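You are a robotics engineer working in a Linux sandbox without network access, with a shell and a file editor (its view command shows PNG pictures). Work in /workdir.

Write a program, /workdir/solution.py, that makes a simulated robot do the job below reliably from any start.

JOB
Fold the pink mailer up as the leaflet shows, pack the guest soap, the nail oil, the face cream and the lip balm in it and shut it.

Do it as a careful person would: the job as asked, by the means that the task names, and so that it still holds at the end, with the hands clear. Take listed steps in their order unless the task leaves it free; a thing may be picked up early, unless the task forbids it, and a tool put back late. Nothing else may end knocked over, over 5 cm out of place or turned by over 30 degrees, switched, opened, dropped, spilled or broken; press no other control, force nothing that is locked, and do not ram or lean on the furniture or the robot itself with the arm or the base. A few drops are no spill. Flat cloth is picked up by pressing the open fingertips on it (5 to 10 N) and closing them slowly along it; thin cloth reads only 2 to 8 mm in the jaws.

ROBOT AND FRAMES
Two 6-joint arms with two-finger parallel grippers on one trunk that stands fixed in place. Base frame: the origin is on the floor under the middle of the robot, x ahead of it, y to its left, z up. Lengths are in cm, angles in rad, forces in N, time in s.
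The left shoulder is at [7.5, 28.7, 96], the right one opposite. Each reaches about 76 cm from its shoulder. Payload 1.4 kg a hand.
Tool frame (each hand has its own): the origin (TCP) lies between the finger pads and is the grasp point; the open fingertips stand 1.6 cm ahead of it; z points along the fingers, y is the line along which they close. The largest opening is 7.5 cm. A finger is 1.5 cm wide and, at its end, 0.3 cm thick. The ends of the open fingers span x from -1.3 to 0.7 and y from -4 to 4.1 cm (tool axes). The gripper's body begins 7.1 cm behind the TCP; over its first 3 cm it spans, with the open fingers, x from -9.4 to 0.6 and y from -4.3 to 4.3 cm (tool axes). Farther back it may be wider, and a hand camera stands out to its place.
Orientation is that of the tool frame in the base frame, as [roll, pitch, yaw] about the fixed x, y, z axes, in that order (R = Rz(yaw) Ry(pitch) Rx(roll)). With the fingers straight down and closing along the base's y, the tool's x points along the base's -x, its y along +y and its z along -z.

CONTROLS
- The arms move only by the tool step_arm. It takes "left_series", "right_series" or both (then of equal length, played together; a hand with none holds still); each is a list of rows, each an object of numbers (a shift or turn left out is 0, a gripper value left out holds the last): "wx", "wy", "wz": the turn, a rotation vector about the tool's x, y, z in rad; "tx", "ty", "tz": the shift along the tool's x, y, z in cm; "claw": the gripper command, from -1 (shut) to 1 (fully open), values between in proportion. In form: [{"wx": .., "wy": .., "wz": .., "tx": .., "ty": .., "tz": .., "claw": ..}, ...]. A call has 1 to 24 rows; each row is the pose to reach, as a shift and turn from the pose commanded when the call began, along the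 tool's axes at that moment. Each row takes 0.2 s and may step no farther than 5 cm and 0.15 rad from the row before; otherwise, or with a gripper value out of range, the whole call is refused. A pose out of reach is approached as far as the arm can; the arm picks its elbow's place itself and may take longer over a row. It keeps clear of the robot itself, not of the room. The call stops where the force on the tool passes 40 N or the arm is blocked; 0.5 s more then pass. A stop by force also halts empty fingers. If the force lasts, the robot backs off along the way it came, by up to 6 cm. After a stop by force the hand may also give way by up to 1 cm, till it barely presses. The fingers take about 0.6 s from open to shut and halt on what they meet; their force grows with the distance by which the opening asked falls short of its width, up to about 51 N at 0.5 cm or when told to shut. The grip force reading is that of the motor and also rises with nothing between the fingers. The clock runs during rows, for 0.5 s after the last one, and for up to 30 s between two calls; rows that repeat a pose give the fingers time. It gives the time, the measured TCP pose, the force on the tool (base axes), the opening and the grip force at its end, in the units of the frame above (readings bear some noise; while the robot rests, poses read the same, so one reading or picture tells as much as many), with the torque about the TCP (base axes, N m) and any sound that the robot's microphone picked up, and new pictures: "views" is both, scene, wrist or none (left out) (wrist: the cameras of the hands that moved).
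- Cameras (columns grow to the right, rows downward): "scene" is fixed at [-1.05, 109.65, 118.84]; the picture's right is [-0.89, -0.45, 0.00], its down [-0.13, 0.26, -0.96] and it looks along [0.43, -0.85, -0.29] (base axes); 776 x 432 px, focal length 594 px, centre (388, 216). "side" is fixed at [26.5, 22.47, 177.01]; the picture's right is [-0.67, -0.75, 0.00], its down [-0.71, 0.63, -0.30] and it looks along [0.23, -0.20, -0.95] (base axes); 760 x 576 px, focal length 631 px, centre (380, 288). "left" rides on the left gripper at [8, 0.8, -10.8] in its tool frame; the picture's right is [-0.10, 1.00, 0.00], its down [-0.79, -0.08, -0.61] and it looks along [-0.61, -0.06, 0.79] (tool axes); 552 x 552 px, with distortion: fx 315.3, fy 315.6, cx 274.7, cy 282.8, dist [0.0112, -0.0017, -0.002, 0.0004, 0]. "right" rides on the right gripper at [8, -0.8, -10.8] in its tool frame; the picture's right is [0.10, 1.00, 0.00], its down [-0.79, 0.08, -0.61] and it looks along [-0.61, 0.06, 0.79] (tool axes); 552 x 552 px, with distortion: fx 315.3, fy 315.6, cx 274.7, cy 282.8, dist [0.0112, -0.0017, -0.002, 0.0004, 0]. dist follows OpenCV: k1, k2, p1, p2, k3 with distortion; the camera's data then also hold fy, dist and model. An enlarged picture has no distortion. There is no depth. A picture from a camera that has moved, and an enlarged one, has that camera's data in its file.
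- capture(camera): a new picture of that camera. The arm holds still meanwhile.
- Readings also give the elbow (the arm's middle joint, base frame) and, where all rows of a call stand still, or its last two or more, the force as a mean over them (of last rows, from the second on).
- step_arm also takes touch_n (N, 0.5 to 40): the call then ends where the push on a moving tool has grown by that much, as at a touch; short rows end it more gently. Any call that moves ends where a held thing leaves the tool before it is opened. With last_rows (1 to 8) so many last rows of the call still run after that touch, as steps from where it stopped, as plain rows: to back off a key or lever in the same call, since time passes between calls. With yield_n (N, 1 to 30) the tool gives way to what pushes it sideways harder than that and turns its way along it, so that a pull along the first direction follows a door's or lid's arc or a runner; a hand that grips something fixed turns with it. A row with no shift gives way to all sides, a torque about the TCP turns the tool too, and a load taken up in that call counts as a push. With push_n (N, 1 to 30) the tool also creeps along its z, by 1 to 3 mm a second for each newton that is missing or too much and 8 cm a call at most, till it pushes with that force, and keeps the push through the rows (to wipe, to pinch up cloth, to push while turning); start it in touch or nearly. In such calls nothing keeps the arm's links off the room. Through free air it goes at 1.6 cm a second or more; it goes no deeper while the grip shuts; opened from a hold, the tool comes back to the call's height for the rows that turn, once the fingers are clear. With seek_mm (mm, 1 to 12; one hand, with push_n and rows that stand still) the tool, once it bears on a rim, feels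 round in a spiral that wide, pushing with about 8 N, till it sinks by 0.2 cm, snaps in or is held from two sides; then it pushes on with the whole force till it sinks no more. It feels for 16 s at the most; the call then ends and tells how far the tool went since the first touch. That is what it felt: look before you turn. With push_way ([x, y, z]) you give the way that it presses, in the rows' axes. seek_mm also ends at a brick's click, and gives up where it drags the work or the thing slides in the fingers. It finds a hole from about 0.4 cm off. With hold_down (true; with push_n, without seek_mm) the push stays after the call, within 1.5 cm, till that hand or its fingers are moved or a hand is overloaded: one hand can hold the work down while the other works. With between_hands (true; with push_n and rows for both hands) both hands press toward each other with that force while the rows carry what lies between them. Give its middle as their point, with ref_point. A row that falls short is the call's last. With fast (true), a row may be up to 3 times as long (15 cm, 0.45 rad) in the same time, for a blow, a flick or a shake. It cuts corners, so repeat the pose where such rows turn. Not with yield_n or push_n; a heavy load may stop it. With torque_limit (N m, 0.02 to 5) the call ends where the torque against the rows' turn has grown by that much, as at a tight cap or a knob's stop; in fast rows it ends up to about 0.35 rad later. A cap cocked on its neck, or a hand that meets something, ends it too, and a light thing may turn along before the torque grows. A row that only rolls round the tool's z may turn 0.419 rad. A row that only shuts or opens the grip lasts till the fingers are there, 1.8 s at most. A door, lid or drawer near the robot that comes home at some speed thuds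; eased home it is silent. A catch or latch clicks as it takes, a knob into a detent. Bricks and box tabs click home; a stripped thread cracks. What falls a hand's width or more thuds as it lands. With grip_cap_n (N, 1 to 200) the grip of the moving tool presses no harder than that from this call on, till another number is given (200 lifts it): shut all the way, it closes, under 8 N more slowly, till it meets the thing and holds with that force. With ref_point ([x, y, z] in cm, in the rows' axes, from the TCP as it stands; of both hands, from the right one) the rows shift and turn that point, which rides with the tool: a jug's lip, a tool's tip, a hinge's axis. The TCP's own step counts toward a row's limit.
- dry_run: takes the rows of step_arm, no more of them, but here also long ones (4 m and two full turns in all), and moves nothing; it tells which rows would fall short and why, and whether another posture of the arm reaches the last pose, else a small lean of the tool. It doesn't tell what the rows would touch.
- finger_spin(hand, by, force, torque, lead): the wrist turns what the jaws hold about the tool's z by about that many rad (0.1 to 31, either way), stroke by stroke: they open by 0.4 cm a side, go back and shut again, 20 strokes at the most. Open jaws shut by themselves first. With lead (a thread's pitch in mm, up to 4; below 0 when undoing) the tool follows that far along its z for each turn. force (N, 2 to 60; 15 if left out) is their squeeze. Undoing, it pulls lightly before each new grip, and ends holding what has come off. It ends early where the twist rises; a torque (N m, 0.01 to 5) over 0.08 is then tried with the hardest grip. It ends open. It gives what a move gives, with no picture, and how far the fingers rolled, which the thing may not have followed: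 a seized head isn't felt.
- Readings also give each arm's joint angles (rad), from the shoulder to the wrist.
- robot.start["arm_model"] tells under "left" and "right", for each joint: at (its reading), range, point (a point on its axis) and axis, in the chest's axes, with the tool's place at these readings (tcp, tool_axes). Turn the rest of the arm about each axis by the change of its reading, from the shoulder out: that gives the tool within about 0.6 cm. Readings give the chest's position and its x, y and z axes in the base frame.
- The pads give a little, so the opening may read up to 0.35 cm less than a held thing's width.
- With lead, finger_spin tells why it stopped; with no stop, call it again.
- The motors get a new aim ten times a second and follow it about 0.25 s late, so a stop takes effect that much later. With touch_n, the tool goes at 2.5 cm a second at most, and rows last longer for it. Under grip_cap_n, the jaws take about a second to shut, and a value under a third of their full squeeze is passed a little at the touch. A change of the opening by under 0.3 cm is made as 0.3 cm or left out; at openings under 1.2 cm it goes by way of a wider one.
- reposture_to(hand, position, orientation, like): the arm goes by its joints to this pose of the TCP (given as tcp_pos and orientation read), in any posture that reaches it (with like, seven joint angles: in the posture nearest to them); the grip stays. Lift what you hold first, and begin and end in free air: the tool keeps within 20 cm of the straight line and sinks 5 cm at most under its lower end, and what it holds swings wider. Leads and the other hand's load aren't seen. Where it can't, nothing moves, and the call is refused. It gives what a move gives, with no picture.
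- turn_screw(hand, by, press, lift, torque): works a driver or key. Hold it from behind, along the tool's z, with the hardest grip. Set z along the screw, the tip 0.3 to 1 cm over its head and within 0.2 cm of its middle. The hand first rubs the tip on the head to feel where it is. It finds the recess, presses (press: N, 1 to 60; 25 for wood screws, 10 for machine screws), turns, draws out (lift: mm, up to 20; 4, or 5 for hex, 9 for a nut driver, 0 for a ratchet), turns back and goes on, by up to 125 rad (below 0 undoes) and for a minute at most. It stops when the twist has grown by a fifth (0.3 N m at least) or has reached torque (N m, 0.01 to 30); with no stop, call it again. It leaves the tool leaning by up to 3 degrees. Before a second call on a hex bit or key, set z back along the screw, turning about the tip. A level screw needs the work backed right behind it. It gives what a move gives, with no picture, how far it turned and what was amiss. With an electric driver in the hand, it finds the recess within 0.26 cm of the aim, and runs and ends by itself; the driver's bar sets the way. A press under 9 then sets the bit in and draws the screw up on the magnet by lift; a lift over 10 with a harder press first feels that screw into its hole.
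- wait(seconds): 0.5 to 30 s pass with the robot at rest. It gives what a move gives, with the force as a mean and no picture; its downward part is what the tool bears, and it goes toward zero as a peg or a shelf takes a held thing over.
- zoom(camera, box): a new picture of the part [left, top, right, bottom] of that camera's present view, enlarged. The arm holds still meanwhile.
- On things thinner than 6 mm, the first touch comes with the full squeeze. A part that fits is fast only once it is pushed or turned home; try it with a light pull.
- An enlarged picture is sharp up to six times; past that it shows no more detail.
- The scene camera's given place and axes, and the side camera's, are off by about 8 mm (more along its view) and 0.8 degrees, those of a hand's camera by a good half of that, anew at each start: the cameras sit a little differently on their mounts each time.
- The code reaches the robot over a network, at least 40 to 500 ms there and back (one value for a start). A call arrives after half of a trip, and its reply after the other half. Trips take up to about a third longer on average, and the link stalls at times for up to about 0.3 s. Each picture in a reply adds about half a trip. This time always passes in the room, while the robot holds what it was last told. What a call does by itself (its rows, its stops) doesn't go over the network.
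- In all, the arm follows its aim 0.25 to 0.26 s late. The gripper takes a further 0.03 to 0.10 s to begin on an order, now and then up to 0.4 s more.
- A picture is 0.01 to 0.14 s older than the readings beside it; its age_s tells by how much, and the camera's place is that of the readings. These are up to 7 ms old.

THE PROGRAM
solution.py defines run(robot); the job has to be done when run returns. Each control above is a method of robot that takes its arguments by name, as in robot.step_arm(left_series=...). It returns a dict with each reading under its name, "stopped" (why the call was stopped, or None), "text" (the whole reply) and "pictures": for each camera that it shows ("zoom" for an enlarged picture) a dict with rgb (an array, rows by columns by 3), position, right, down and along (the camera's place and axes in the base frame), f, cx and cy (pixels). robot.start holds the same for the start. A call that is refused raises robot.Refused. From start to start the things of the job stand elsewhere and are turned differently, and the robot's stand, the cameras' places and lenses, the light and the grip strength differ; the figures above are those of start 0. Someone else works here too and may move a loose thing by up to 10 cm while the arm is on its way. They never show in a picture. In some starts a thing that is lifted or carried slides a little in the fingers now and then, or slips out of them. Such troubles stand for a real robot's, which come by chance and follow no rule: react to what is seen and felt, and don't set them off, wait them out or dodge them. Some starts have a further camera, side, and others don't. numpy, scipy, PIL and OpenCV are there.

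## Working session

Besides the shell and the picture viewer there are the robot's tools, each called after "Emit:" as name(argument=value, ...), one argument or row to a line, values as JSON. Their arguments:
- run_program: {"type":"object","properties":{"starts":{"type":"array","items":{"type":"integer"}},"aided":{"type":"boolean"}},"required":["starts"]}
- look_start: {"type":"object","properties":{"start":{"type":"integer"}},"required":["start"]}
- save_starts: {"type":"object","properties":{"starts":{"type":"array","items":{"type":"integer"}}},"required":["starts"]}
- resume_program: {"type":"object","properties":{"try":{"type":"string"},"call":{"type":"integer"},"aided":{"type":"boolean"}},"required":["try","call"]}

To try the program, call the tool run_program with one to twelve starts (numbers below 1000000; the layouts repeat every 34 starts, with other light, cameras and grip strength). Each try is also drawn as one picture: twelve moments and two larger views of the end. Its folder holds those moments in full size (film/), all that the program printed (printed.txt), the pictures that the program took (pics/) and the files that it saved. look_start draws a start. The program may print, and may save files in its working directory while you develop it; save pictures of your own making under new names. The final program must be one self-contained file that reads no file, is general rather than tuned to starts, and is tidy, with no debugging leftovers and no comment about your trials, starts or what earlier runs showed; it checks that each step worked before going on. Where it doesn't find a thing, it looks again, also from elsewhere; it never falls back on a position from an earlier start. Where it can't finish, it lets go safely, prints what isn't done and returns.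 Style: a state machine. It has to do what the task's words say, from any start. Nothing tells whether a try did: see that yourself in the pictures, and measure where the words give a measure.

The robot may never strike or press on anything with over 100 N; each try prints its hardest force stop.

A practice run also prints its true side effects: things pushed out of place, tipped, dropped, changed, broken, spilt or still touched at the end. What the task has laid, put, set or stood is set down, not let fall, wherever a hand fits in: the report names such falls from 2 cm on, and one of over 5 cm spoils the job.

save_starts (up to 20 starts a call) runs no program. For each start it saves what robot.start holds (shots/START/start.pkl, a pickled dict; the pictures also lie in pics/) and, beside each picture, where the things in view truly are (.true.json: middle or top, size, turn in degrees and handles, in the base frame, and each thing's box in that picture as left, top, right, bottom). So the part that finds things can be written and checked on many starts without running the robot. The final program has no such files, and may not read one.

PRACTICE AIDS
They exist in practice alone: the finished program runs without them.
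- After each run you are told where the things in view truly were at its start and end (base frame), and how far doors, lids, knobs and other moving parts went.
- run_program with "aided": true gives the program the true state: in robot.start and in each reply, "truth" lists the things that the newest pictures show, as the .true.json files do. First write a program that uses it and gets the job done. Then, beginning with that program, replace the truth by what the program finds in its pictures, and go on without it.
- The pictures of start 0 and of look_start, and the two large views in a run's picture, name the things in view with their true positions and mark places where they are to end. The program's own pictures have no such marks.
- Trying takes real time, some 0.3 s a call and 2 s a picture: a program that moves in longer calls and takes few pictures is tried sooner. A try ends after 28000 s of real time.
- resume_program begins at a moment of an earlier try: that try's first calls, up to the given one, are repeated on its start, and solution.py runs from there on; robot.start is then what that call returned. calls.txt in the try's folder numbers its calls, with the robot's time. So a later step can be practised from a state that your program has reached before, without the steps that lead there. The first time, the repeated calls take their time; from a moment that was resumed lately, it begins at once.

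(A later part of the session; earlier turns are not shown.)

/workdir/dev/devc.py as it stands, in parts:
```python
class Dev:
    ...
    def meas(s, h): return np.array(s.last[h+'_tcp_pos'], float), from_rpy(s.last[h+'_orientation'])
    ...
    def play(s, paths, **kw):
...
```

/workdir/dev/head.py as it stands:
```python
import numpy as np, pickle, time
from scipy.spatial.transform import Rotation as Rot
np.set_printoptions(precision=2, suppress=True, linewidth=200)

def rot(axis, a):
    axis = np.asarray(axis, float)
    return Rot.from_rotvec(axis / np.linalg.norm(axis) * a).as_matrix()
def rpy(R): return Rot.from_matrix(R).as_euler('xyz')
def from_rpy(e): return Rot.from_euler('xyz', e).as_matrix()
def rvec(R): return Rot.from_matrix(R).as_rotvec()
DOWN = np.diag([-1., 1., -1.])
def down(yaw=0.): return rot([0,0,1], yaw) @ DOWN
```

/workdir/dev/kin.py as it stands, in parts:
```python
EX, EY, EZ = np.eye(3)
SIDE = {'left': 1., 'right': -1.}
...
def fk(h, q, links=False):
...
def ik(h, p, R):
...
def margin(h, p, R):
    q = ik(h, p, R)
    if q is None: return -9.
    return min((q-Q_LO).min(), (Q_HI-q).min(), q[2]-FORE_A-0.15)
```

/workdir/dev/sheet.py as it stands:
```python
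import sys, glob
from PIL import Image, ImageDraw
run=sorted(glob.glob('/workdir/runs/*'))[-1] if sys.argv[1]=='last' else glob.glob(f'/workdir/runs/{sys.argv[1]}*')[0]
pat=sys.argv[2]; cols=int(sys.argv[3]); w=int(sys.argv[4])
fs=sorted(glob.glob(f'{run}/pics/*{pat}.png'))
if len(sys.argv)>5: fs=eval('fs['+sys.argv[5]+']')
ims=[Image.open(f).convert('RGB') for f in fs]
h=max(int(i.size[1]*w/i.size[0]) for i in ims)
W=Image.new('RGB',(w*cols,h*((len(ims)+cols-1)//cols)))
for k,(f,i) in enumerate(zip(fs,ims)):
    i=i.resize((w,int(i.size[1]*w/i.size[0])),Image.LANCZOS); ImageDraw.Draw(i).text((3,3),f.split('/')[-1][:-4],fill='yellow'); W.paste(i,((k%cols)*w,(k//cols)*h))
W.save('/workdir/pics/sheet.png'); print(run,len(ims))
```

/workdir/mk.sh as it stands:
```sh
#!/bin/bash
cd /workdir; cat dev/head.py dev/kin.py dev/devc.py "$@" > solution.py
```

View /workdir/pics/sheet.png

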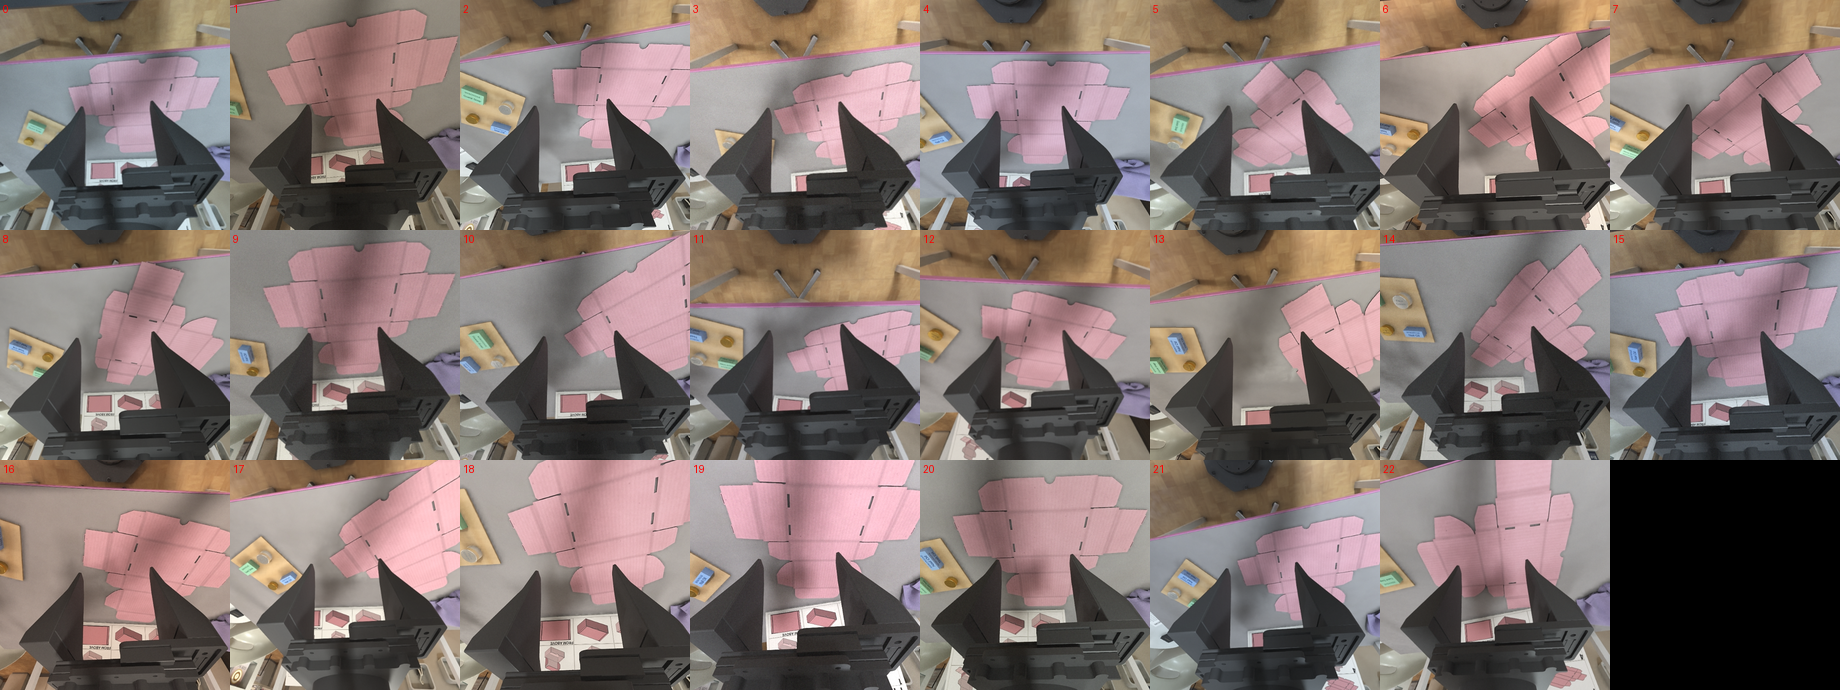

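```bash
cd /workdir; cat >> dev/devc.py <<'EOF'
def jline(h, a, b, claw, step=4., turn=0.13):
    qa, qb = ik(h, *a), ik(h, *b)
    n = 1
    while True:
        P = [fk(h, qa+(qb-qa)*k/n) for k in range(n+1)]
        if all(np.linalg.norm(P[k+1][0]-P[k][0]) < step and np.linalg.norm(rvec(P[k][1].T@P[k+1][1])) < turn for k in range(n)): break
        n += 1
    return [(p, R, claw) for p, R in P[1:]]
EOF
cat > dev/e8.py <<'EOF'
def run(robot):
    d = Dev(robot); rng = np.random.default_rng(1)
    T = [t for t in robot.start['truth'] if t['name']=='pink mailer'][0]
    C = np.array(T['centre']); out = dict(start=robot.start, shots=[])
    park = {'left': (np.array([22,52,96.]), down(0.5)), 'right': (np.array([22,-52,96.]), down(-0.5))}
    d.play({h: jline(h, d.cmd[h], park[h], 1) for h in park})
    for h in ('left', 'right'):
        n = 0
        while n < 24:
            tl = rng.uniform(0, 0.9); az = rng.uniform(0, 2*np.pi)
            R = rot([np.cos(az), np.sin(az), 0], tl) @ down(rng.uniform(-np.pi, np.pi))
            look = R @ [-0.4, 0, 0.92]
            if look[2] > -0.7: continue
            aim = C + [rng.uniform(-4, 10), rng.uniform(-8, 8), 0]
            p = aim - look*rng.uniform(22, 32) - R @ [8, 0, -10.8]
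            if margin(h, p, R) < 0.15 or p[2] < 81 or p[0] < 22 or p[0] > 52: continue
            path = jline(h, d.cmd[h], (p, R), (1, -1, 0)[n % 3])
            ok = True
            for pp, RR, c in path:
                for t in ([0,4,1.6],[0,-4,1.6],[-9.4,6,-5],[-9.4,-6,-5],[9.5,0,-12],[-4.4,0,-17],[-4.4,0,-24]):
                    x = pp + RR @ t
                    if x[2] < 78 or x[0] > 60 or (x[0] < 17 and x[2] < 100): ok = False
            if not ok: continue
            prev = ik(h, *d.cmd[h])
            r = d.play({h: path + path[-1:]*2})
            e = np.linalg.norm(d.meas(h)[0]-p)
            if e > 1.5: print('far', h, n, e, r['text'][:200])
            c = robot.capture(camera=h)
            out['shots'].append(dict(h=h, cmd=(p, R), prev=prev, r={k: v for k, v in r.items() if k not in ('pictures','truth','text')}, pic=c['pictures'][h]))
            n += 1
        d.play({h: jline(h, d.cmd[h], park[h], 1)})
    pickle.dump(out, open('e8.pkl', 'wb'))
EOF
./mk.sh dev/e8.py
```

```text
(no output)
```

Emit:
run_program(
  starts=[15,12,4],
  aided=true,
)

```text
start 15: the program ran to its end; ended at 176 s after 101 calls; force stops 0; side effects: none; picture: runs/011_start15/film.png
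truly, at the start (base frame, cm): pink mailer middle [35.4, 8.7, 74.1], turned -89.0 degrees; guest soap middle [44.9, -35.0, 75.6], turned 157.0 degrees; pink mailer inside top [35.8, 8.7, 74.3], turned -89.0 degrees; nail oil middle [41.0, -22.5, 75.8], turned 157.0 degrees; face cream middle [36.9, -31.6, 75.9], turned 157.0 degrees; lip balm middle [49.1, -25.8, 75.4], turned 157.0 degrees; pink mailer front wall middle [26.9, 8.5, 74.1], turned to 0.0 degrees (shut 90.0, open 0.0); pink mailer right front ear middle [27.3, -3.0, 74.1], turned to -0.0 degrees (shut 90.0, open 0.0); gift goods board middle [43.0, -28.7, 74.3], turned 157.0 degrees; pink mailer right outer wall middle [35.8, -3.5, 74.1], turned to -0.0 degrees (shut 90.0, open 0.0); pink mailer right wall top middle [35.8, -6.8, 74.1], turned to 0.0 degrees (shut 90.0, open 0.0); pink mailer left front ear middle [26.7, 20.0, 74.1], turned to -0.0 degrees (shut 90.0, open 0.0); pink mailer right inner wall middle [35.9, -9.9, 74.1], turned to 0.0 degrees (shut 90.0, open 0.0); pink mailer back wall middle [44.0, 8.9, 74.1], turned to -0.0 degrees (shut 90.0, open 0.0); pink mailer left outer wall middle [35.1, 21.0, 74.1], turned to -0.0 degrees (shut 90.0, open 0.0); pink mailer right back ear middle [44.2, -2.5, 74.1], turned to 0.0 degrees (shut 90.0, open 0.0)
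truly, at the end (base frame, cm): pink mailer middle [35.4, 8.7, 74.1], turned -89.0 degrees; guest soap middle [44.9, -35.0, 75.6], turned 157.0 degrees; pink mailer inside top [35.8, 8.7, 74.3], turned -89.0 degrees; nail oil middle [41.0, -22.5, 75.8], turned 157.0 degrees; face cream middle [36.9, -31.6, 75.9], turned 157.0 degrees; lip balm middle [49.1, -25.8, 75.4], turned 157.0 degrees; pink mailer left inner wall middle [35.0, 27.4, 74.1], turned to 0.0 degrees (shut 90.0, open 0.0); gift goods board middle [43.0, -28.7, 74.3], turned 157.0 degrees; pink mailer left wall top middle [35.0, 24.2, 74.1], turned to 0.0 degrees (shut 90.0, open 0.0); pink mailer left front ear middle [26.7, 20.0, 74.1], turned to -0.0 degrees (shut 90.0, open 0.0); pink mailer left outer wall middle [35.1, 21.0, 74.1], turned to -0.0 degrees (shut 90.0, open 0.0); pink mailer left back ear middle [43.6, 20.4, 74.1], turned to 0.0 degrees (shut 90.0, open 0.0)
truly, parts that move: pink mailer front wall turns from 90 (shut) to 0 (open) degrees: 0 at the start, 0 to 0 on the way, 0 at the end; pink mailer right front ear turns from 90 (shut) to 0 (open) degrees: -0 at the start, -0 to -0 on the way, -0 at the end; pink mailer right outer wall turns from 90 (shut) to 0 (open) degrees: -0 at the start, -0 to -0 on the way, -0 at the end; pink mailer right wall top turns from 90 (shut) to 0 (open) degrees: 0 at the start, 0 to 0 on the way, 0 at the end; pink mailer left front ear turns from 90 (shut) to 0 (open) degrees: -0 at the start, -0 to -0 on the way, -0 at the end; pink mailer right inner wall turns from 90 (shut) to 0 (open) degrees: 0 at the start, 0 to 0 on the way, 0 at the end; pink mailer back wall turns from 90 (shut) to 0 (open) degrees: -0 at the start, -0 to -0 on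 the way, -0 at the end; pink mailer left outer wall turns from 90 (shut) to 0 (open) degrees: -0 at the start, -0 to -0 on the way, -0 at the end

start 12: the program ran to its end; ended at 198 s after 106 calls; force stops 0; side effects: none; picture: runs/011_start12/film.png
truly, at the start (base frame, cm): pink mailer middle [42.7, 6.5, 74.1], turned -107.0 degrees; guest soap middle [44.8, -35.4, 75.6], turned -140.0 degrees; pink mailer inside top [43.0, 6.4, 74.3], turned -107.0 degrees; nail oil middle [31.9, -33.1, 75.8], turned -140.0 degrees; face cream middle [38.1, -41.0, 75.9], turned -140.0 degrees; lip balm middle [38.6, -27.5, 75.4], turned -140.0 degrees; pink mailer right front ear middle [31.2, -1.9, 74.1], turned to -0.0 degrees (shut 90.0, open 0.0); pink mailer front wall middle [34.5, 9.1, 74.1], turned to 0.0 degrees (shut 90.0, open 0.0); gift goods board middle [38.4, -34.2, 74.3], turned -140.0 degrees; pink mailer right outer wall middle [39.0, -5.2, 74.1], turned to -0.0 degrees (shut 90.0, open 0.0); pink mailer right wall top middle [38.0, -8.2, 74.1], turned to 0.0 degrees (shut 90.0, open 0.0); pink mailer right inner wall middle [37.1, -11.3, 74.1], turned to 0.0 degrees (shut 90.0, open 0.0); pink mailer right back ear middle [47.2, -6.9, 74.1], turned to 0.0 degrees (shut 90.0, open 0.0); pink mailer left front ear middle [38.1, 20.0, 74.1], turned to -0.0 degrees (shut 90.0, open 0.0); pink mailer back wall middle [50.8, 4.0, 74.1], turned to -0.0 degrees (shut 90.0, open 0.0); pink mailer left outer wall middle [46.3, 18.2, 74.1], turned to -0.0 degrees (shut 90.0, open 0.0)
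truly, at the end (base frame, cm): pink mailer middle [42.7, 6.5, 74.1], turned -107.0 degrees; guest soap middle [44.8, -35.4, 75.6], turned -140.0 degrees; pink mailer inside top [43.0, 6.4, 74.3], turned -107.0 degrees; nail oil middle [31.9, -33.1, 75.8], turned -140.0 degrees; face cream middle [38.1, -41.0, 75.9], turned -140.0 degrees; lip balm middle [38.6, -27.5, 75.4], turned -140.0 degrees; gift goods board middle [38.4, -34.2, 74.3], turned -140.0 degrees; pink mailer left front ear middle [38.1, 20.0, 74.1], turned to -0.0 degrees (shut 90.0, open 0.0); pink mailer left inner wall middle [48.2, 24.3, 74.1], turned to 0.0 degrees (shut 90.0, open 0.0)
truly, parts that move: pink mailer right front ear turns from 90 (shut) to 0 (open) degrees: -0 at the start, -0 to -0 on the way, -0 at the end; pink mailer front wall turns from 90 (shut) to 0 (open) degrees: 0 at the start, 0 to 0 on the way, 0 at the end; pink mailer right outer wall turns from 90 (shut) to 0 (open) degrees: -0 at the start, -0 to -0 on the way, -0 at the end; pink mailer right wall top turns from 90 (shut) to 0 (open) degrees: 0 at the start, 0 to 0 on the way, 0 at the end; pink mailer right inner wall turns from 90 (shut) to 0 (open) degrees: 0 at the start, 0 to 0 on the way, 0 at the end; pink mailer right back ear turns from 90 (shut) to 0 (open) degrees: 0 at the start, 0 to 0 on the way, 0 at the end; pink mailer left front ear turns from 90 (shut) to 0 (open) degrees: -0 at the start, -0 to -0 on the way, -0 at the end; pink mailer back wall turns from 90 (shut) to 0 (open) degrees: -0 at the start, -0 to -0 on the way, -0 at the end

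start 4: the program ran to its end; ended at 226 s after 110 calls; force stops 0; side effects: none; picture: runs/011_start4/film.png
truly, at the start (base frame, cm): pink mailer middle [42.2, 14.6, 74.1], turned -95.0 degrees; guest soap middle [43.9, -30.7, 75.6], turned 105.0 degrees; pink mailer inside top [42.6, 14.6, 74.3], turned -95.0 degrees; nail oil middle [51.5, -20.0, 75.8], turned 105.0 degrees; face cream middle [41.7, -22.2, 75.9], turned 105.0 degrees; lip balm middle [53.7, -28.4, 75.4], turned 105.0 degrees; pink mailer front wall middle [33.7, 15.3, 74.1], turned to 0.0 degrees (shut 90.0, open 0.0); pink mailer right front ear middle [32.9, 3.8, 74.1], turned to -0.0 degrees (shut 90.0, open 0.0); pink mailer right outer wall middle [41.3, 2.4, 74.1], turned to -0.0 degrees (shut 90.0, open 0.0); pink mailer right wall top middle [41.0, -0.9, 74.1], turned to 0.0 degrees (shut 90.0, open 0.0); pink mailer left front ear middle [34.8, 26.7, 74.1], turned to -0.0 degrees (shut 90.0, open 0.0); pink mailer right inner wall middle [40.7, -4.0, 74.1], turned to 0.0 degrees (shut 90.0, open 0.0); pink mailer back wall middle [50.8, 13.9, 74.1], turned to -0.0 degrees (shut 90.0, open 0.0); pink mailer right back ear middle [49.7, 2.5, 74.1], turned to 0.0 degrees (shut 90.0, open 0.0); pink mailer left outer wall middle [43.2, 26.8, 74.1], turned to -0.0 degrees (shut 90.0, open 0.0); pink mailer left wall top middle [43.5, 30.0, 74.1], turned to 0.0 degrees (shut 90.0, open 0.0)
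truly, at the end (base frame, cm): pink mailer middle [42.2, 14.6, 74.1], turned -95.0 degrees; guest soap middle [43.9, -30.7, 75.6], turned 105.0 degrees; pink mailer inside top [42.6, 14.6, 74.3], turned -95.0 degrees; nail oil middle [51.5, -20.0, 75.8], turned 105.0 degrees; face cream middle [41.7, -22.2, 75.9], turned 105.0 degrees; lip balm middle [53.7, -28.4, 75.4], turned 105.0 degrees; pink mailer left front ear middle [34.8, 26.7, 74.1], turned to -0.0 degrees (shut 90.0, open 0.0); pink mailer left inner wall middle [43.7, 33.2, 74.1], turned to 0.0 degrees (shut 90.0, open 0.0); pink mailer left wall top middle [43.5, 30.0, 74.1], turned to 0.0 degrees (shut 90.0, open 0.0); pink mailer left outer wall middle [43.2, 26.8, 74.1], turned to -0.0 degrees (shut 90.0, open 0.0); gift goods board middle [47.7, -25.3, 74.3], turned 105.0 degrees; pink mailer front wall middle [33.7, 15.3, 74.1], turned to 0.0 degrees (shut 90.0, open 0.0); pink mailer left back ear middle [51.6, 25.4, 74.1], turned to 0.0 degrees (shut 90.0, open 0.0)
truly, parts that move: pink mailer front wall turns from 90 (shut) to 0 (open) degrees: 0 at the start, 0 to 0 on the way, 0 at the end; pink mailer right front ear turns from 90 (shut) to 0 (open) degrees: -0 at the start, -0 to -0 on the way, -0 at the end; pink mailer right outer wall turns from 90 (shut) to 0 (open) degrees: -0 at the start, -0 to -0 on the way, -0 at the end; pink mailer right wall top turns from 90 (shut) to 0 (open) degrees: 0 at the start, 0 to 0 on the way, 0 at the end; pink mailer left front ear turns from 90 (shut) to 0 (open) degrees: -0 at the start, -0 to -0 on the way, -0 at the end; pink mailer right inner wall turns from 90 (shut) to 0 (open) degrees: 0 at the start, 0 to 0 on the way, 0 at the end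; pink mailer back wall turns from 90 (shut) to 0 (open) degrees: -0 at the start, -0 to -0 on the way, -0 at the end; pink mailer right back ear turns from 90 (shut) to 0 (open) degrees: 0 at the start, 0 to 0 on the way, 0 at the end
```

```bash
cd /workdir; ls runs; python3 dev/sheet.py last "[lr]*t" 10 180 2:
```

```text
002_start0
004_start0
005_start0
006_start15
007_start15
008_start15
009_start15
010_start15
011_start12
011_start15
011_start4
/workdir/runs/011_start4 48
```

```bash
cd /workdir; for r in runs/011_*; do stat -c '%y %n' $r/solution.py $r/printed.txt; done
python3 - <<'EOF'
import pickle, numpy as np
from PIL import Image
o=pickle.load(open('runs/011_start12/e8.pkl','rb'))
W=Image.new('RGB',(276*6,276*2))
for k,i in enumerate(range(0,48,4)):
    W.paste(Image.fromarray(o['shots'][i]['pic']['rgb']).resize((276,276)),((k%6)*276,(k//6)*276))
W.save('pics/sheet.png')
EOF
```

```text
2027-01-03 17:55:58.324088086 +0000 runs/011_start12/solution.py
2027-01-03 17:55:58.706428479 +0000 runs/011_start12/printed.txt
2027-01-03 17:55:58.966052935 +0000 runs/011_start15/solution.py
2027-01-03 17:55:59.232623566 +0000 runs/011_start15/printed.txt
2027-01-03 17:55:59.250467599 +0000 runs/011_start4/solution.py
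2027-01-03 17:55:59.520225011 +0000 runs/011_start4/printed.txt
```

View /workdir/pics/sheet.png

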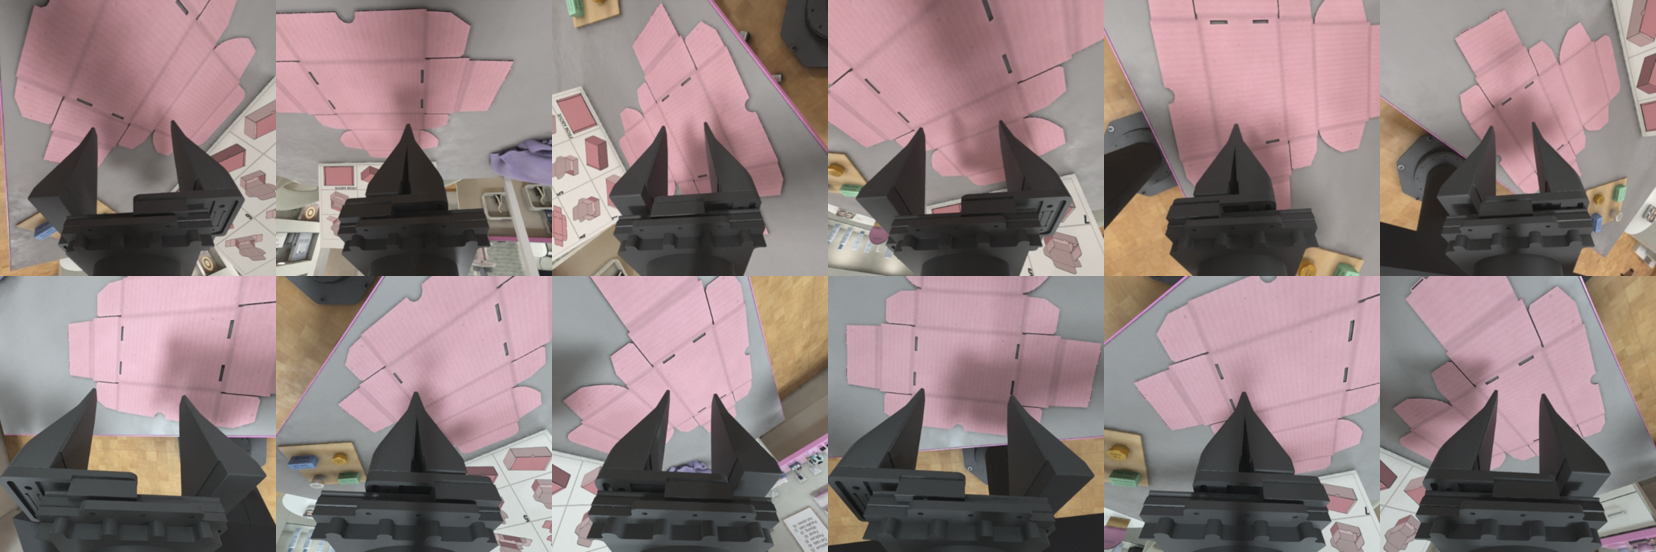

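```bash
cd /workdir
cat > dev/box.py <<'EOF'
import cv2
TABLE = 74.0
HALF = 0.1
def arc(cu, cv, r, a0, a1, n):
    return [(cu + r*np.cos(a), cv + r*np.sin(a)) for a in np.radians(np.linspace(a0, a1, n))]
def mirrored(half):
    return half + [(u, -v) for u, v in half[::-1] if v != 0]
def make_panels():
    P = {'base': (None, None, None, [(-5.68,-9.33),(5.68,-9.33),(5.68,9.33),(-5.68,9.33)]),
         'front': ('base', (-5.68,0), (0,1), mirrored([(-5.68,9.03),(-11.43,9.03)] + arc(-11.43,0,1.05,90,0,4)[:-1] + [(-10.38,0)])),
         'back': ('base', (5.68,0), (0,-1), mirrored([(5.68,9.03),(11.4,9.03)])),
         'lid': ('back', (11.4,0), (0,-1), mirrored([(11.4,8.25),(22.3,8.25)])),
         'tuck': ('lid', (22.3,0), (0,-1), mirrored([(22.3,7.73)] + arc(25.25,5.53,2.2,90,0,5)))}
    for n, s in (('L', 1), ('R', -1)):
        ear = [(6.0,9.03),(6.0,13.75),(6.4,14.22),(9.65,14.22),(11.05,11.7),(11.25,9.03)]
        side = {'fear': ('front', 9.0, [(-u, v) for u, v in ear]), 'bear': ('back', 9.0, ear),
                'outer': ('base', 9.33, [(-5.78,9.33),(5.78,9.33),(5.78,15.15),(-5.78,15.15)]),
                'top': ('outer'+n, 15.15, [(-5.38,15.15),(5.38,15.15),(5.35,15.85),(-5.35,15.85)]),
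                'inner': ('top'+n, 15.85, [(-5.35,15.85),(5.35,15.85),(5.05,21.37),(-5.05,21.37)]),
                'wing': ('lid', 8.1, [(11.65,8.25),(12.1,9.65),(13.0,10.85),(14.4,12.0),(16.25,13.07),(19.93,13.07),(21.65,8.25)])}
        for k, (par, hv, poly) in side.items():
            P[k+n] = (par, (0, s*hv), (s, 0), [(u, s*v) for u, v in poly])
    return P
PANELS = make_panels()
SLOTS = [[(a*1.78,s*8.43),(a*4.13,s*8.43),(a*4.13,s*8.9),(a*1.78,s*8.9)] for a in (1,-1) for s in (1,-1)]
EOF
cat > dev/pnp.py <<'EOF'
exec(open('/workdir/dev/head.py').read()); exec(open('/workdir/dev/kin.py').read()); exec(open('/workdir/dev/box.py').read())
from scipy.ndimage import map_coordinates
def flat_edges(sp=0.4):
    ppc=50; img=np.zeros((2400,2400),np.uint8)
    tp=lambda p:((np.array(p)+[14,24])*ppc)
    for k,(a,b,c,poly) in PANELS.items(): cv2.fillPoly(img,[np.round(tp(poly)*16).astype(np.int32)],1,shift=4)
    for s in SLOTS: cv2.fillPoly(img,[np.round(tp(s)*16).astype(np.int32)],0,shift=4)
    pts=[];nr=[];ids=[]
    ins=lambda p: img[int(round(tp(p)[1])),int(round(tp(p)[0]))]
    for k,poly in [(k,v[3]) for k,v in PANELS.items()]+[('slot%d'%i,s) for i,s in enumerate(SLOTS)]:
        poly=np.array(poly)
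        for i in range(len(poly)):
            a,b=poly[i],poly[(i+1)%len(poly)]; L=np.linalg.norm(b-a); n=max(1,int(L/sp)); t=(b-a)/L; m=np.array([t[1],-t[0]])
            for j in range(n):
                p=a+(b-a)*(j+.5)/n
                for sg in (1,-1):
                    if ins(p-sg*m*0.1) and not ins(p+sg*m*0.1) and not ins(p+sg*m*0.38):
                        if k.startswith('inner') and abs(p[1])>21.3 and 1.7<abs(p[0])<4.2: continue
                        pts.append(p); nr.append(sg*m); ids.append((k,i))
    return np.array(pts),np.array(nr),ids
FP,FN,FID=flat_edges()
def proj(c,pos,Rc,P):
    Q=(P-pos)@Rc; x,y=Q[:,0]/Q[:,2],Q[:,1]/Q[:,2]
    if 'dist' in c:
        k1,k2,p1,p2,k3=c['dist']; r2=x*x+y*y; g=1+k1*r2+k2*r2**2
        x,y=x*g+2*p1*x*y+p2*(r2+2*x*x), y*g+p1*(r2+2*y*y)+2*p2*x*y
    return np.stack([c['f']*x+c['cx']-.5,c.get('fy',c['f'])*y+c['cy']-.5],-1),Q[:,2]
def chroma(rgb):
    f=cv2.GaussianBlur(rgb.astype(np.float32),(0,0),1.0)+2
    return np.log(f[...,0]/f[...,1]),np.log(f[...,2]/f[...,1]),f.mean(2)
def white(pics):
    A=[];B=[]
    for p in pics:
        a,b,l=chroma(p['rgb']); m=(l>90)&(l<235); A.append(a[m]);B.append(b[m])
    H,_,_=np.histogram2d(np.concatenate(A),np.concatenate(B),bins=120,range=[[-.6,.6]]*2); H=cv2.GaussianBlur(H,(0,0),1.5)
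    g=np.arange(120)*.01-.595
    W=H*(np.abs(g[:,None])<.13)*(np.abs(g[None])<.2); i,j=np.unravel_index(W.argmax(),W.shape)
    W=H*(g[:,None]>g[i]+.13)*(np.abs(g[None]-g[j]-.08)<.12); k,l=np.unravel_index(W.argmax(),W.shape)
    return np.array([g[i],g[j]]),np.array([g[k],g[l]])
def maps(pic,w,pk):
    a,b,l=chroma(pic['rgb']); a=a-w[0]; b=b-w[1]; d=pk-w
    pink=(a>d[0]*.5)&(b>-.1)&(b<a*.75)&(l>45)
    f=pic['rgb'].astype(np.float32); lin=cv2.GaussianBlur(f[...,0]*np.exp(-w[0])-f[...,1],(0,0),.7)
    dark=cv2.morphologyEx(((l<80)&~pink).astype(np.uint8),cv2.MORPH_OPEN,np.ones((9,9),np.uint8)); dark=cv2.dilate(dark,np.ones((7,7),np.uint8))
    grey=(np.abs(a)<.09)&(np.abs(b)<.1)
    return pink.astype(np.float32),lin,dark.astype(np.float32),grey.astype(np.float32)
def samp(m,X): return map_coordinates(m,[X[...,1],X[...,0]],order=1,mode='nearest')
def pnp(pic,M,C,yaw,ztop=0.2):
    pink,lin,dark,grey=M; Rz=rot(EZ,yaw)
    P=np.c_[FP,np.full(len(FP),ztop)]@Rz.T+[C[0],C[1],TABLE]; N=np.c_[FN,np.zeros(len(FN))]@Rz.T
    pos=np.array(pic['position']); Rc=Rot.from_matrix(np.array([pic['right'],pic['down'],pic['along']]).T).as_matrix()
    T=np.cross(N,EZ); slot=np.array([k.startswith('slot') for k,_ in FID])
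    for L in (50,40,30,20,14,8,5,3,3,3):
        x,z=proj(pic,pos,Rc,P); t=proj(pic,pos,Rc,P+.05*T)[0]-x; n=np.c_[t[:,1],-t[:,0]]; n/=np.linalg.norm(n,axis=1)[:,None]
        n*=np.sign(((proj(pic,pos,Rc,P+.05*N)[0]-x)*n).sum(1))[:,None]
        ok=(z>3)&(x>4).all(1)&(x<547).all(1)&(samp(dark,x)<.01)
        if L>4:
            ok&=~slot; k=4; s=np.arange(-L-k,L+k+1.); X=x[:,None]+s[None,:,None]*n[:,None]
            v=samp(pink,X); g=1-v-samp(dark,X)*3-3*((X<0)|(X>551)).any(2)
            sc=sum(v[:,k-j:len(s)-k-j]+g[:,k+j:len(s)-k+j] for j in range(1,k+1))/(2*k)
            s=s[k:-k]; j=(sc-.15*np.abs(s)/L).argmax(1); ok&=sc[np.arange(len(j)),j]>.8; dd=s[j]
        else:
            s=np.arange(-L-2,L+2.01,.25); X=x[:,None]+s[None,:,None]*n[:,None]; v=samp(lin,X)
            g=v[:,:-8]-v[:,8:]; s=s[4:-4]; j=g.argmax(1); i=np.arange(len(j))
            w=np.maximum(g-.6*g[i,j][:,None],0); dd=(w*s).sum(1)/(w.sum(1)+1e-9); ok&=(g[i,j]>8)&(np.abs(dd)<L)
        tgt=(x*n).sum(1)+dd
        for it in range(3):
            def f(e): return (proj(pic,pos+e[:3],Rot.from_rotvec(e[3:]).as_matrix()@Rc,P[ok])[0]*n[ok]).sum(1)
            r=tgt[ok]-f(np.zeros(6)); J=np.array([(f(e*1e-4)-f(e*0))/1e-4 for e in np.eye(6)]).T
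            sg=max(L/3,.5) if L>4 else .5; w=1/(1+(r/sg)**2)/sg**2
            H=J.T@(J*w[:,None]); e=np.linalg.solve(H+np.diag([1,1,1,100,100,100])*(3 if L>10 else .01),J.T@(w*r))
            pos=pos+e[:3]; Rc=Rot.from_rotvec(e[3:]).as_matrix()@Rc
    res=np.full(len(P),np.nan); res[ok]=r/np.linalg.norm(proj(pic,pos,Rc,P+.05*N)[0]-x,axis=1)[ok]*.05
    return pos,Rc,H,np.median(np.abs(r)),ok.sum(),res
def truth_pose(truth):
    T={t['name']:t for t in truth}; m=T['pink mailer']; A=[];B=[]
    for n,p in (('front wall',(-5.68,0)),('back wall',(5.68,0)),('right outer wall',(0,-9.33)),('left outer wall',(0,9.33)),('right wall top',(0,-15.15)),('left wall top',(0,15.15)),('right inner wall',(0,-15.85)),('left inner wall',(0,15.85))):
        if 'pink mailer '+n in T: A.append(complex(*p)); B.append(complex(*T['pink mailer '+n]['pivot'][:2]))
    A=np.array(A+[0]);B=np.array(B+[complex(*m['centre'][:2])]); yaw=np.angle(((B-B.mean())*np.conj(A-A.mean())).sum()); c=B.mean()-A.mean()*np.exp(1j*yaw)
    return np.array([c.real,c.imag]),yaw
if __name__=='__main__':
    out={}; RES=[]
    for st in (15,12,4):
        o=pickle.load(open(f'/workdir/runs/011_start{st}/e8.pkl','rb')); C,yaw=truth_pose(o['start']['truth'])
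        for h in SIDE:
            S=[s for s in o['shots'] if s['h']==h]; w,pk=white([s['pic'] for s in S[:4]]); E=[]
            for s in S:
                pos,Rc,H,med,n,res=pnp(s['pic'],maps(s['pic'],w,pk),C,yaw); p=s['pic']
                R0=np.array([p['right'],p['down'],p['along']]).T
                E.append([*(pos-p['position']),*np.degrees(rvec(Rc@R0.T)),med,n])
                out.setdefault((st,h),[]).append(dict(pos=pos,Rc=Rc,H=H,med=med,n=n,pos0=np.array(p['position']),R0=R0,r=s['r'],cmd=s['cmd'],prev=s['prev']))
                if med<.4: RES.append(res)
            E=np.array(E); print(st,h,w,pk-w,'mean',E.mean(0),'sd',E.std(0),'maxmed',E[:,6].max().round(2))
    pickle.dump(out,open('/workdir/dev/pnp.pkl','wb'))
    R=np.nanmedian(np.array(RES),0); D={}
    for r,k in zip(R,FID): D.setdefault(k,[]).append(r)
    print(' '.join(f'{k[0]}{k[1]}:{np.nanmean(v):.2f}' for k,v in D.items()))
EOF
time python3 dev/pnp.py
```

```text
15 left [-0.04  0.06] [0.25 0.06] mean [  0.42   0.07  -0.66   0.58   1.02  -0.76   0.16 235.33] sd [ 0.14  0.22  0.14  0.43  0.31  0.2   0.02 57.42] maxmed 0.21
15 right [ 0.04 -0.03] [0.25 0.07] mean [  0.87  -0.1   -0.06  -5.22   0.85  -2.23   0.16 216.79] sd [ 0.63  0.4   0.7   0.55  1.47  0.47  0.02 50.02] maxmed 0.19
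12 left [ 0.03 -0.02] [0.25 0.06] mean [ -0.95  -0.09   0.86   0.86  -2.1    2.5    0.15 251.54] sd [ 0.37  0.39  0.34  1.09  1.18  0.44  0.02 42.54] maxmed 0.2
12 right [-0.03  0.02] [0.24 0.06] mean [ -0.34   0.16  -0.44   0.22  -2.01   1.24   0.14 242.17] sd [ 0.48  0.72  0.27  0.27  0.49  0.26  0.02 46.47] maxmed 0.2
4 left [-0.04  0.06] [0.23 0.06] mean [  0.34   0.88   0.62   0.87   2.78   1.85   0.16 257.  ] sd [ 0.91  0.74  0.3   0.84  1.03  1.19  0.14 59.37] maxmed 0.81
4 right [-0.06  0.07] [0.22 0.06] mean [  0.51  -0.17  -1.05  -1.23   0.65   0.98   0.14 259.54] sd [ 0.33  0.52  0.25  0.69  0.22  0.22  0.03 43.23] maxmed 0.22
front0:0.03 front1:0.00 front2:-0.03 front3:-0.03 front4:-0.04 front5:-0.04 front6:-0.03 front7:-0.03 front8:0.00 front9:0.03 back0:0.01 back1:-0.01 back2:0.03 lid0:0.01 lid1:0.01 lid2:0.01 tuck0:-0.01 tuck1:-0.00 tuck2:0.00 tuck3:0.00 tuck4:0.01 tuck5:0.01 tuck6:0.01 tuck7:0.00 tuck8:-0.00 tuck9:-0.01 tuck10:-0.01 fearL1:0.05 fearL2:0.01 fearL3:0.00 fearL4:-0.01 bearL1:0.03 bearL2:-0.01 bearL3:-0.01 bearL4:-0.03 outerL1:0.01 outerL2:0.02 outerL3:0.01 topL1:-0.01 topL3:0.01 innerL1:0.02 innerL2:0.00 innerL3:0.02 wingL0:0.03 wingL1:0.00 wingL2:-0.03 wingL3:-0.02 wingL4:-0.00 wingL5:0.02 fearR1:0.06 fearR2:0.01 fearR3:0.00 fearR4:-0.01 bearR1:0.02 bearR2:-0.01 bearR3:-0.01 bearR4:-0.03 outerR1:0.01 outerR2:0.02 outerR3:0.01 topR1:-0.01 topR3:0.01 innerR1:0.02 innerR2:0.00 innerR3:0.02 wingR0:0.03 wingR1:0.00 wingR2:-0.03 wingR3:-0.02 wingR4:-0.01 wingR5:0.01 slot00:0.00 slot01:0.00 slot02:0.02 slot03:0.01 slot10:-0.00 slot11:0.00 slot12:0.02 slot13:0.01 slot20:0.01 slot21:-0.00 slot22:0.02 slot23:0.00 slot30:0.01 slot31:-0.00 slot32:0.02 slot33:0.00
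real	0m11.969s
user	0m11.264s
sys	0m0.442s
```

```bash
cd /workdir; cat > dev/armfit.py <<'EOF'
exec(open('/workdir/dev/head.py').read()); exec(open('/workdir/dev/kin.py').read())
from scipy.optimize import least_squares
D=pickle.load(open('/workdir/dev/pnp.pkl','rb'))
def frames(h,q):
    p,R,(sh,el,w4,w,R4)=fk(h,q,True); s=SIDE[h]; ay=rot(EZ,-s*q[0])@EY
    return p,R,[np.array([6,30*s,96.]),sh,el,w4,w,w],[-s*EZ,ay,ay,ay,s*R4@EX,-s*R[:,2]]
def grav(h,q):
    p,R,O,A=frames(h,q)
    ms=[(1,(O[1]+O[2])/2,1.24),(2,(O[2]+O[3])/2,.85),(3,(O[3]+O[4])/2,.46),(4,O[4],.35),(5,O[4]+R[:,2]*6,.7)]
    return np.array([sum(np.cross((c-O[j])/100,[0,0,-9.81*m])@A[j] for k,c,m in ms if k>=j) for j in range(6)])
if __name__=='__main__':
  for key,S in D.items():
    h=key[1]; S=[s for s in S if s['med']<.3]
    for s in S:
        s['p'],s['R']=np.array(s['r'][h+'_tcp_pos']),from_rpy(s['r'][h+'_orientation']); s['q']=ik(h,s['p'],s['R']); s['g']=grav(h,s['q'])
        s['cp']=s['R'].T@(s['pos0']-s['p']); s['cR']=s['R'].T@s['R0']; s['dir']=np.sign(ik(h,*s['cmd'])-s['prev'])
    def res(x,use):
        x=x*use; out=[]
        for s in S:
            q=s['q']+x[:6]+x[12:18]*s['g']+x[18:24]*np.tanh(s['g']/.1)+x[24:30]*s['dir']+x[36:42]*(s['q']-S[0]['q'])
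            p,R=fk(h,q); Rb=Rot.from_rotvec(x[33:36]).as_matrix(); b=np.array([35,10,74.]); p=Rb@(p-b)+b+x[30:33]; R=Rb@R
            pos=p+R@(s['cp']+x[6:9]); Rc=R@Rot.from_rotvec(x[9:12]).as_matrix()@s['cR']
            e=rvec(s['Rc']@Rc.T); out.append([*(s['pos']-pos+np.cross(e,p-pos)),*(e*20)])
        return np.array(out)
    pri=np.r_[[.05]*6,[.5]*3,[.02]*3,[.02]*6,[.02]*6,[.02]*6,[.5]*3,[.02]*3,[.03]*6]
    print(key)
    for name,idx in (('off+mount',[(0,12)]),('+grav',[(0,18)]),('+grav+sgn',[(0,24)]),('+grav+dir',[(0,18),(24,30)]),('+grav+sgn+dir',[(0,30)]),('+base',[(0,36)]),('+gain',[(0,42)])):
        use=np.zeros(42)
        for a,b in idx: use[a:b]=1
        x=least_squares(lambda x:np.r_[res(x,use).ravel()/.05,x/pri],np.zeros(42),x_scale=pri,max_nfev=4).x; r=res(x,use)
        print('  ',name,'rms mm',(r.std(0)*10).round(1))
        if name=='+grav+sgn+dir': print('      off',np.degrees(x[:6]),'mount',x[6:9],np.degrees(x[9:12]),'\n      grav',np.degrees(x[12:18]),'sgn',np.degrees(x[18:24]),'dir',np.degrees(x[24:30]))
    E=np.array([s['q']-ik(h,*s['cmd']) for s in S]); Dr=np.array([s['dir'] for s in S]); G=np.array([s['g'] for s in S])
    F=[np.linalg.lstsq(np.c_[np.ones(len(S)),Dr[:,j],G[:,j]-G[:,j].mean()],E[:,j],rcond=None) for j in range(6)]
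    print('      track const',np.degrees([f[0][0] for f in F]),'dir',np.degrees([f[0][1] for f in F]),'g',np.degrees([f[0][2] for f in F]),'sd',np.degrees(E.std(0)))
EOF
time python3 dev/armfit.py 2>&1 | cut -c1-190
```

```text
(15, 'left')
   off+mount rms mm [1.  1.9 0.8 0.6 0.7 0.7]
   +grav rms mm [0.7 1.7 0.7 0.7 0.7 0.7]
   +grav+sgn rms mm [0.8 1.6 0.7 0.7 0.6 0.7]
   +grav+dir rms mm [0.7 1.  0.5 0.7 0.6 0.3]
   +grav+sgn+dir rms mm [0.6 0.9 0.5 0.6 0.5 0.3]
      off [-0.52  1.03 -2.13  1.74 -0.1  -1.08] mount [-0.15 -0.16  0.82] [-0.01 -0.1   0.25] 
      grav [ 0.   -0.02  0.23 -0.17 -1.82 -0.  ] sgn [ 0.    0.16 -0.34  0.27  0.41  0.  ] dir [-0.22 -0.04  0.09 -0.03 -0.04 -0.01]
   +base rms mm [0.3 0.3 0.1 0.2 0.3 0.2]
   +gain rms mm [0.3 0.3 0.1 0.2 0.2 0.2]
      track const [-0.04  0.07  0.07 -0.   -0.07  0.05] dir [-0.25 -0.73 -0.46 -0.54 -0.47 -0.42] g [ 0.   -0.01 -0.09 -0.11  0.68  0.  ] sd [0.28 0.81 0.5  0.55 0.54 0.44]
(15, 'right')
   off+mount rms mm [2.5 3.  1.3 1.1 1.  0.7]
   +grav rms mm [2.1 2.6 1.2 1.5 0.8 0.7]
   +grav+sgn rms mm [2.  2.5 1.2 1.5 0.9 0.7]
   +grav+dir rms mm [1.6 2.2 0.9 1.4 0.9 0.5]
   +grav+sgn+dir rms mm [1.6 2.2 0.9 1.4 1.  0.5]
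      off [-0.72  2.98 -2.58  6.06  2.99  1.18] mount [-0.83  0.17  0.39] [0.3  0.28 0.15] 
      grav [ 0.   -0.07 -0.35  1.64 -3.99  0.  ] sgn [ 0.    0.48 -0.41 -0.07  0.58 -0.  ] dir [-0.27  0.09  0.2  -0.06 -0.19  0.02]
   +base rms mm [1.5 0.5 0.5 0.4 0.5 0.3]
   +gain rms mm [1.3 0.6 0.5 0.4 0.4 0.4]
      track const [ 0.02  0.09  0.14 -0.04 -0.08  0.01] dir [-0.25 -0.95 -0.62 -0.67 -0.32 -0.41] g [ 0.    0.   -1.02  0.86  0.6   0.  ] sd [0.24 0.98 0.74 0.8  0.4  0.43]
(12, 'left')
   off+mount rms mm [1.  1.2 1.3 0.4 0.7 0.7]
   +grav rms mm [0.7 1.1 0.7 0.6 0.7 0.7]
   +grav+sgn rms mm [0.7 1.  0.7 0.7 0.7 0.7]
   +grav+dir rms mm [0.6 0.8 0.7 0.6 0.7 0.4]
   +grav+sgn+dir rms mm [0.6 0.7 0.7 0.7 0.6 0.4]
      off [ 1.   -1.55  1.42 -2.25  2.44  2.73] mount [ 0.57  0.17 -1.13] [-0.06  0.07 -0.68] 
      grav [-0.    0.12  0.01  0.07 -0.46  0.  ] sgn [-0.   -0.25  0.23  0.08  0.21 -0.  ] dir [-0.15 -0.11 -0.11 -0.03 -0.07 -0.03]
   +base rms mm [0.3 0.2 0.2 0.2 0.2 0.1]
   +gain rms mm [0.2 0.2 0.2 0.1 0.2 0.1]
      track const [ 0.02  0.17  0.07 -0.05 -0.07 -0.05] dir [-0.31 -0.83 -0.52 -0.46 -0.54 -0.36] g [ 0.    0.   -0.1   0.21 -0.08  0.  ] sd [0.32 0.91 0.61 0.54 0.55 0.41]
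(12, 'right')
   off+mount rms mm [1.1 1.3 1.3 0.8 0.6 0.7]
   +grav rms mm [1.  1.3 1.  0.9 0.6 0.7]
   +grav+sgn rms mm [1.  1.3 1.  0.9 0.6 0.7]
   +grav+dir rms mm [0.7 1.1 1.  0.9 0.6 0.5]
   +grav+sgn+dir rms mm [0.7 1.1 1.  0.9 0.6 0.5]
      off [ 0.88 -1.52  1.17 -2.67  0.86 -0.75] mount [-0.84 -0.1   0.04] [-0.23 -0.21 -0.01] 
      grav [ 0.    0.09  0.14  0.03 -0.45  0.  ] sgn [ 0.   -0.24  0.19  0.03  0.16 -0.  ] dir [-0.13 -0.06 -0.06 -0.01 -0.06  0.01]
   +base rms mm [0.3 0.4 0.2 0.2 0.2 0.2]
   +gain rms mm [0.3 0.4 0.2 0.2 0.2 0.2]
      track const [-0.02  0.13  0.22 -0.07 -0.02 -0.07] dir [-0.18 -0.81 -0.37 -0.48 -0.41 -0.47] g [ 0.    0.01  0.41  0.76  0.38 -0.  ] sd [0.23 0.89 0.57 0.68 0.45 0.49]
(4, 'left')
   off+mount rms mm [2.4 2.3 1.6 0.8 0.9 0.7]
   +grav rms mm [1.7 2.  1.2 1.2 1.1 0.7]
   +grav+sgn rms mm [1.7 1.9 1.2 1.2 1.1 0.7]
   +grav+dir rms mm [1.4 1.7 1.  1.1 1.1 0.5]
   +grav+sgn+dir rms mm [1.4 1.6 1.1 1.  1.1 0.5]
      off [-1.08  2.55 -1.82  4.35 -0.34  1.08] mount [ 1.13  0.28 -0.16] [-0.47  0.34 -0.1 ] 
      grav [-0.   -0.07 -0.41  0.17 -2.59 -0.  ] sgn [ 0.    0.41 -0.29  0.29  0.31  0.  ] dir [-0.24 -0.02  0.15 -0.01 -0.07  0.02]
   +base rms mm [0.3 0.4 0.1 0.2 0.3 0.2]
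   +gain rms mm [0.3 0.3 0.2 0.2 0.3 0.2]
      track const [-0.03  0.11 -0.07  0.07 -0.1  -0.08] dir [-0.24 -0.82 -0.45 -0.45 -0.55 -0.47] g [ 0.    0.02  0.14  0.35 -0.05 -0.  ] sd [0.25 0.82 0.51 0.54 0.55 0.51]
(4, 'right')
   off+mount rms mm [1.  1.  1.1 0.5 0.5 0.6]
   +grav rms mm [0.9 0.9 1.1 0.5 0.5 0.6]
   +grav+sgn rms mm [0.9 0.9 1.1 0.5 0.5 0.6]
   +grav+dir rms mm [0.4 0.6 1.  0.5 0.5 0.4]
   +grav+sgn+dir rms mm [0.4 0.6 1.  0.5 0.5 0.4]
      off [-0.63  0.39 -0.38  0.33 -0.5  -1.68] mount [-0.5  -0.19  0.63] [-0.06  0.18 -0.05] 
      grav [ 0.    0.01  0.07  0.55 -0.5   0.  ] sgn [-0.    0.06 -0.06  0.31  0.14  0.  ] dir [-0.16 -0.03 -0.02  0.01 -0.04  0.02]
   +base rms mm [0.3 0.3 0.2 0.2 0.2 0.2]
   +gain rms mm [0.3 0.2 0.2 0.2 0.2 0.2]
      track const [ 0.05  0.05  0.13 -0.07 -0.03 -0.02] dir [-0.23 -0.88 -0.49 -0.63 -0.48 -0.49] g [ 0.   -0.05  0.17 -0.13  0.09  0.  ] sd [0.23 0.95 0.63 0.7  0.5  0.51]
real	0m29.224s
user	0m42.066s
sys	0m0.060s
```

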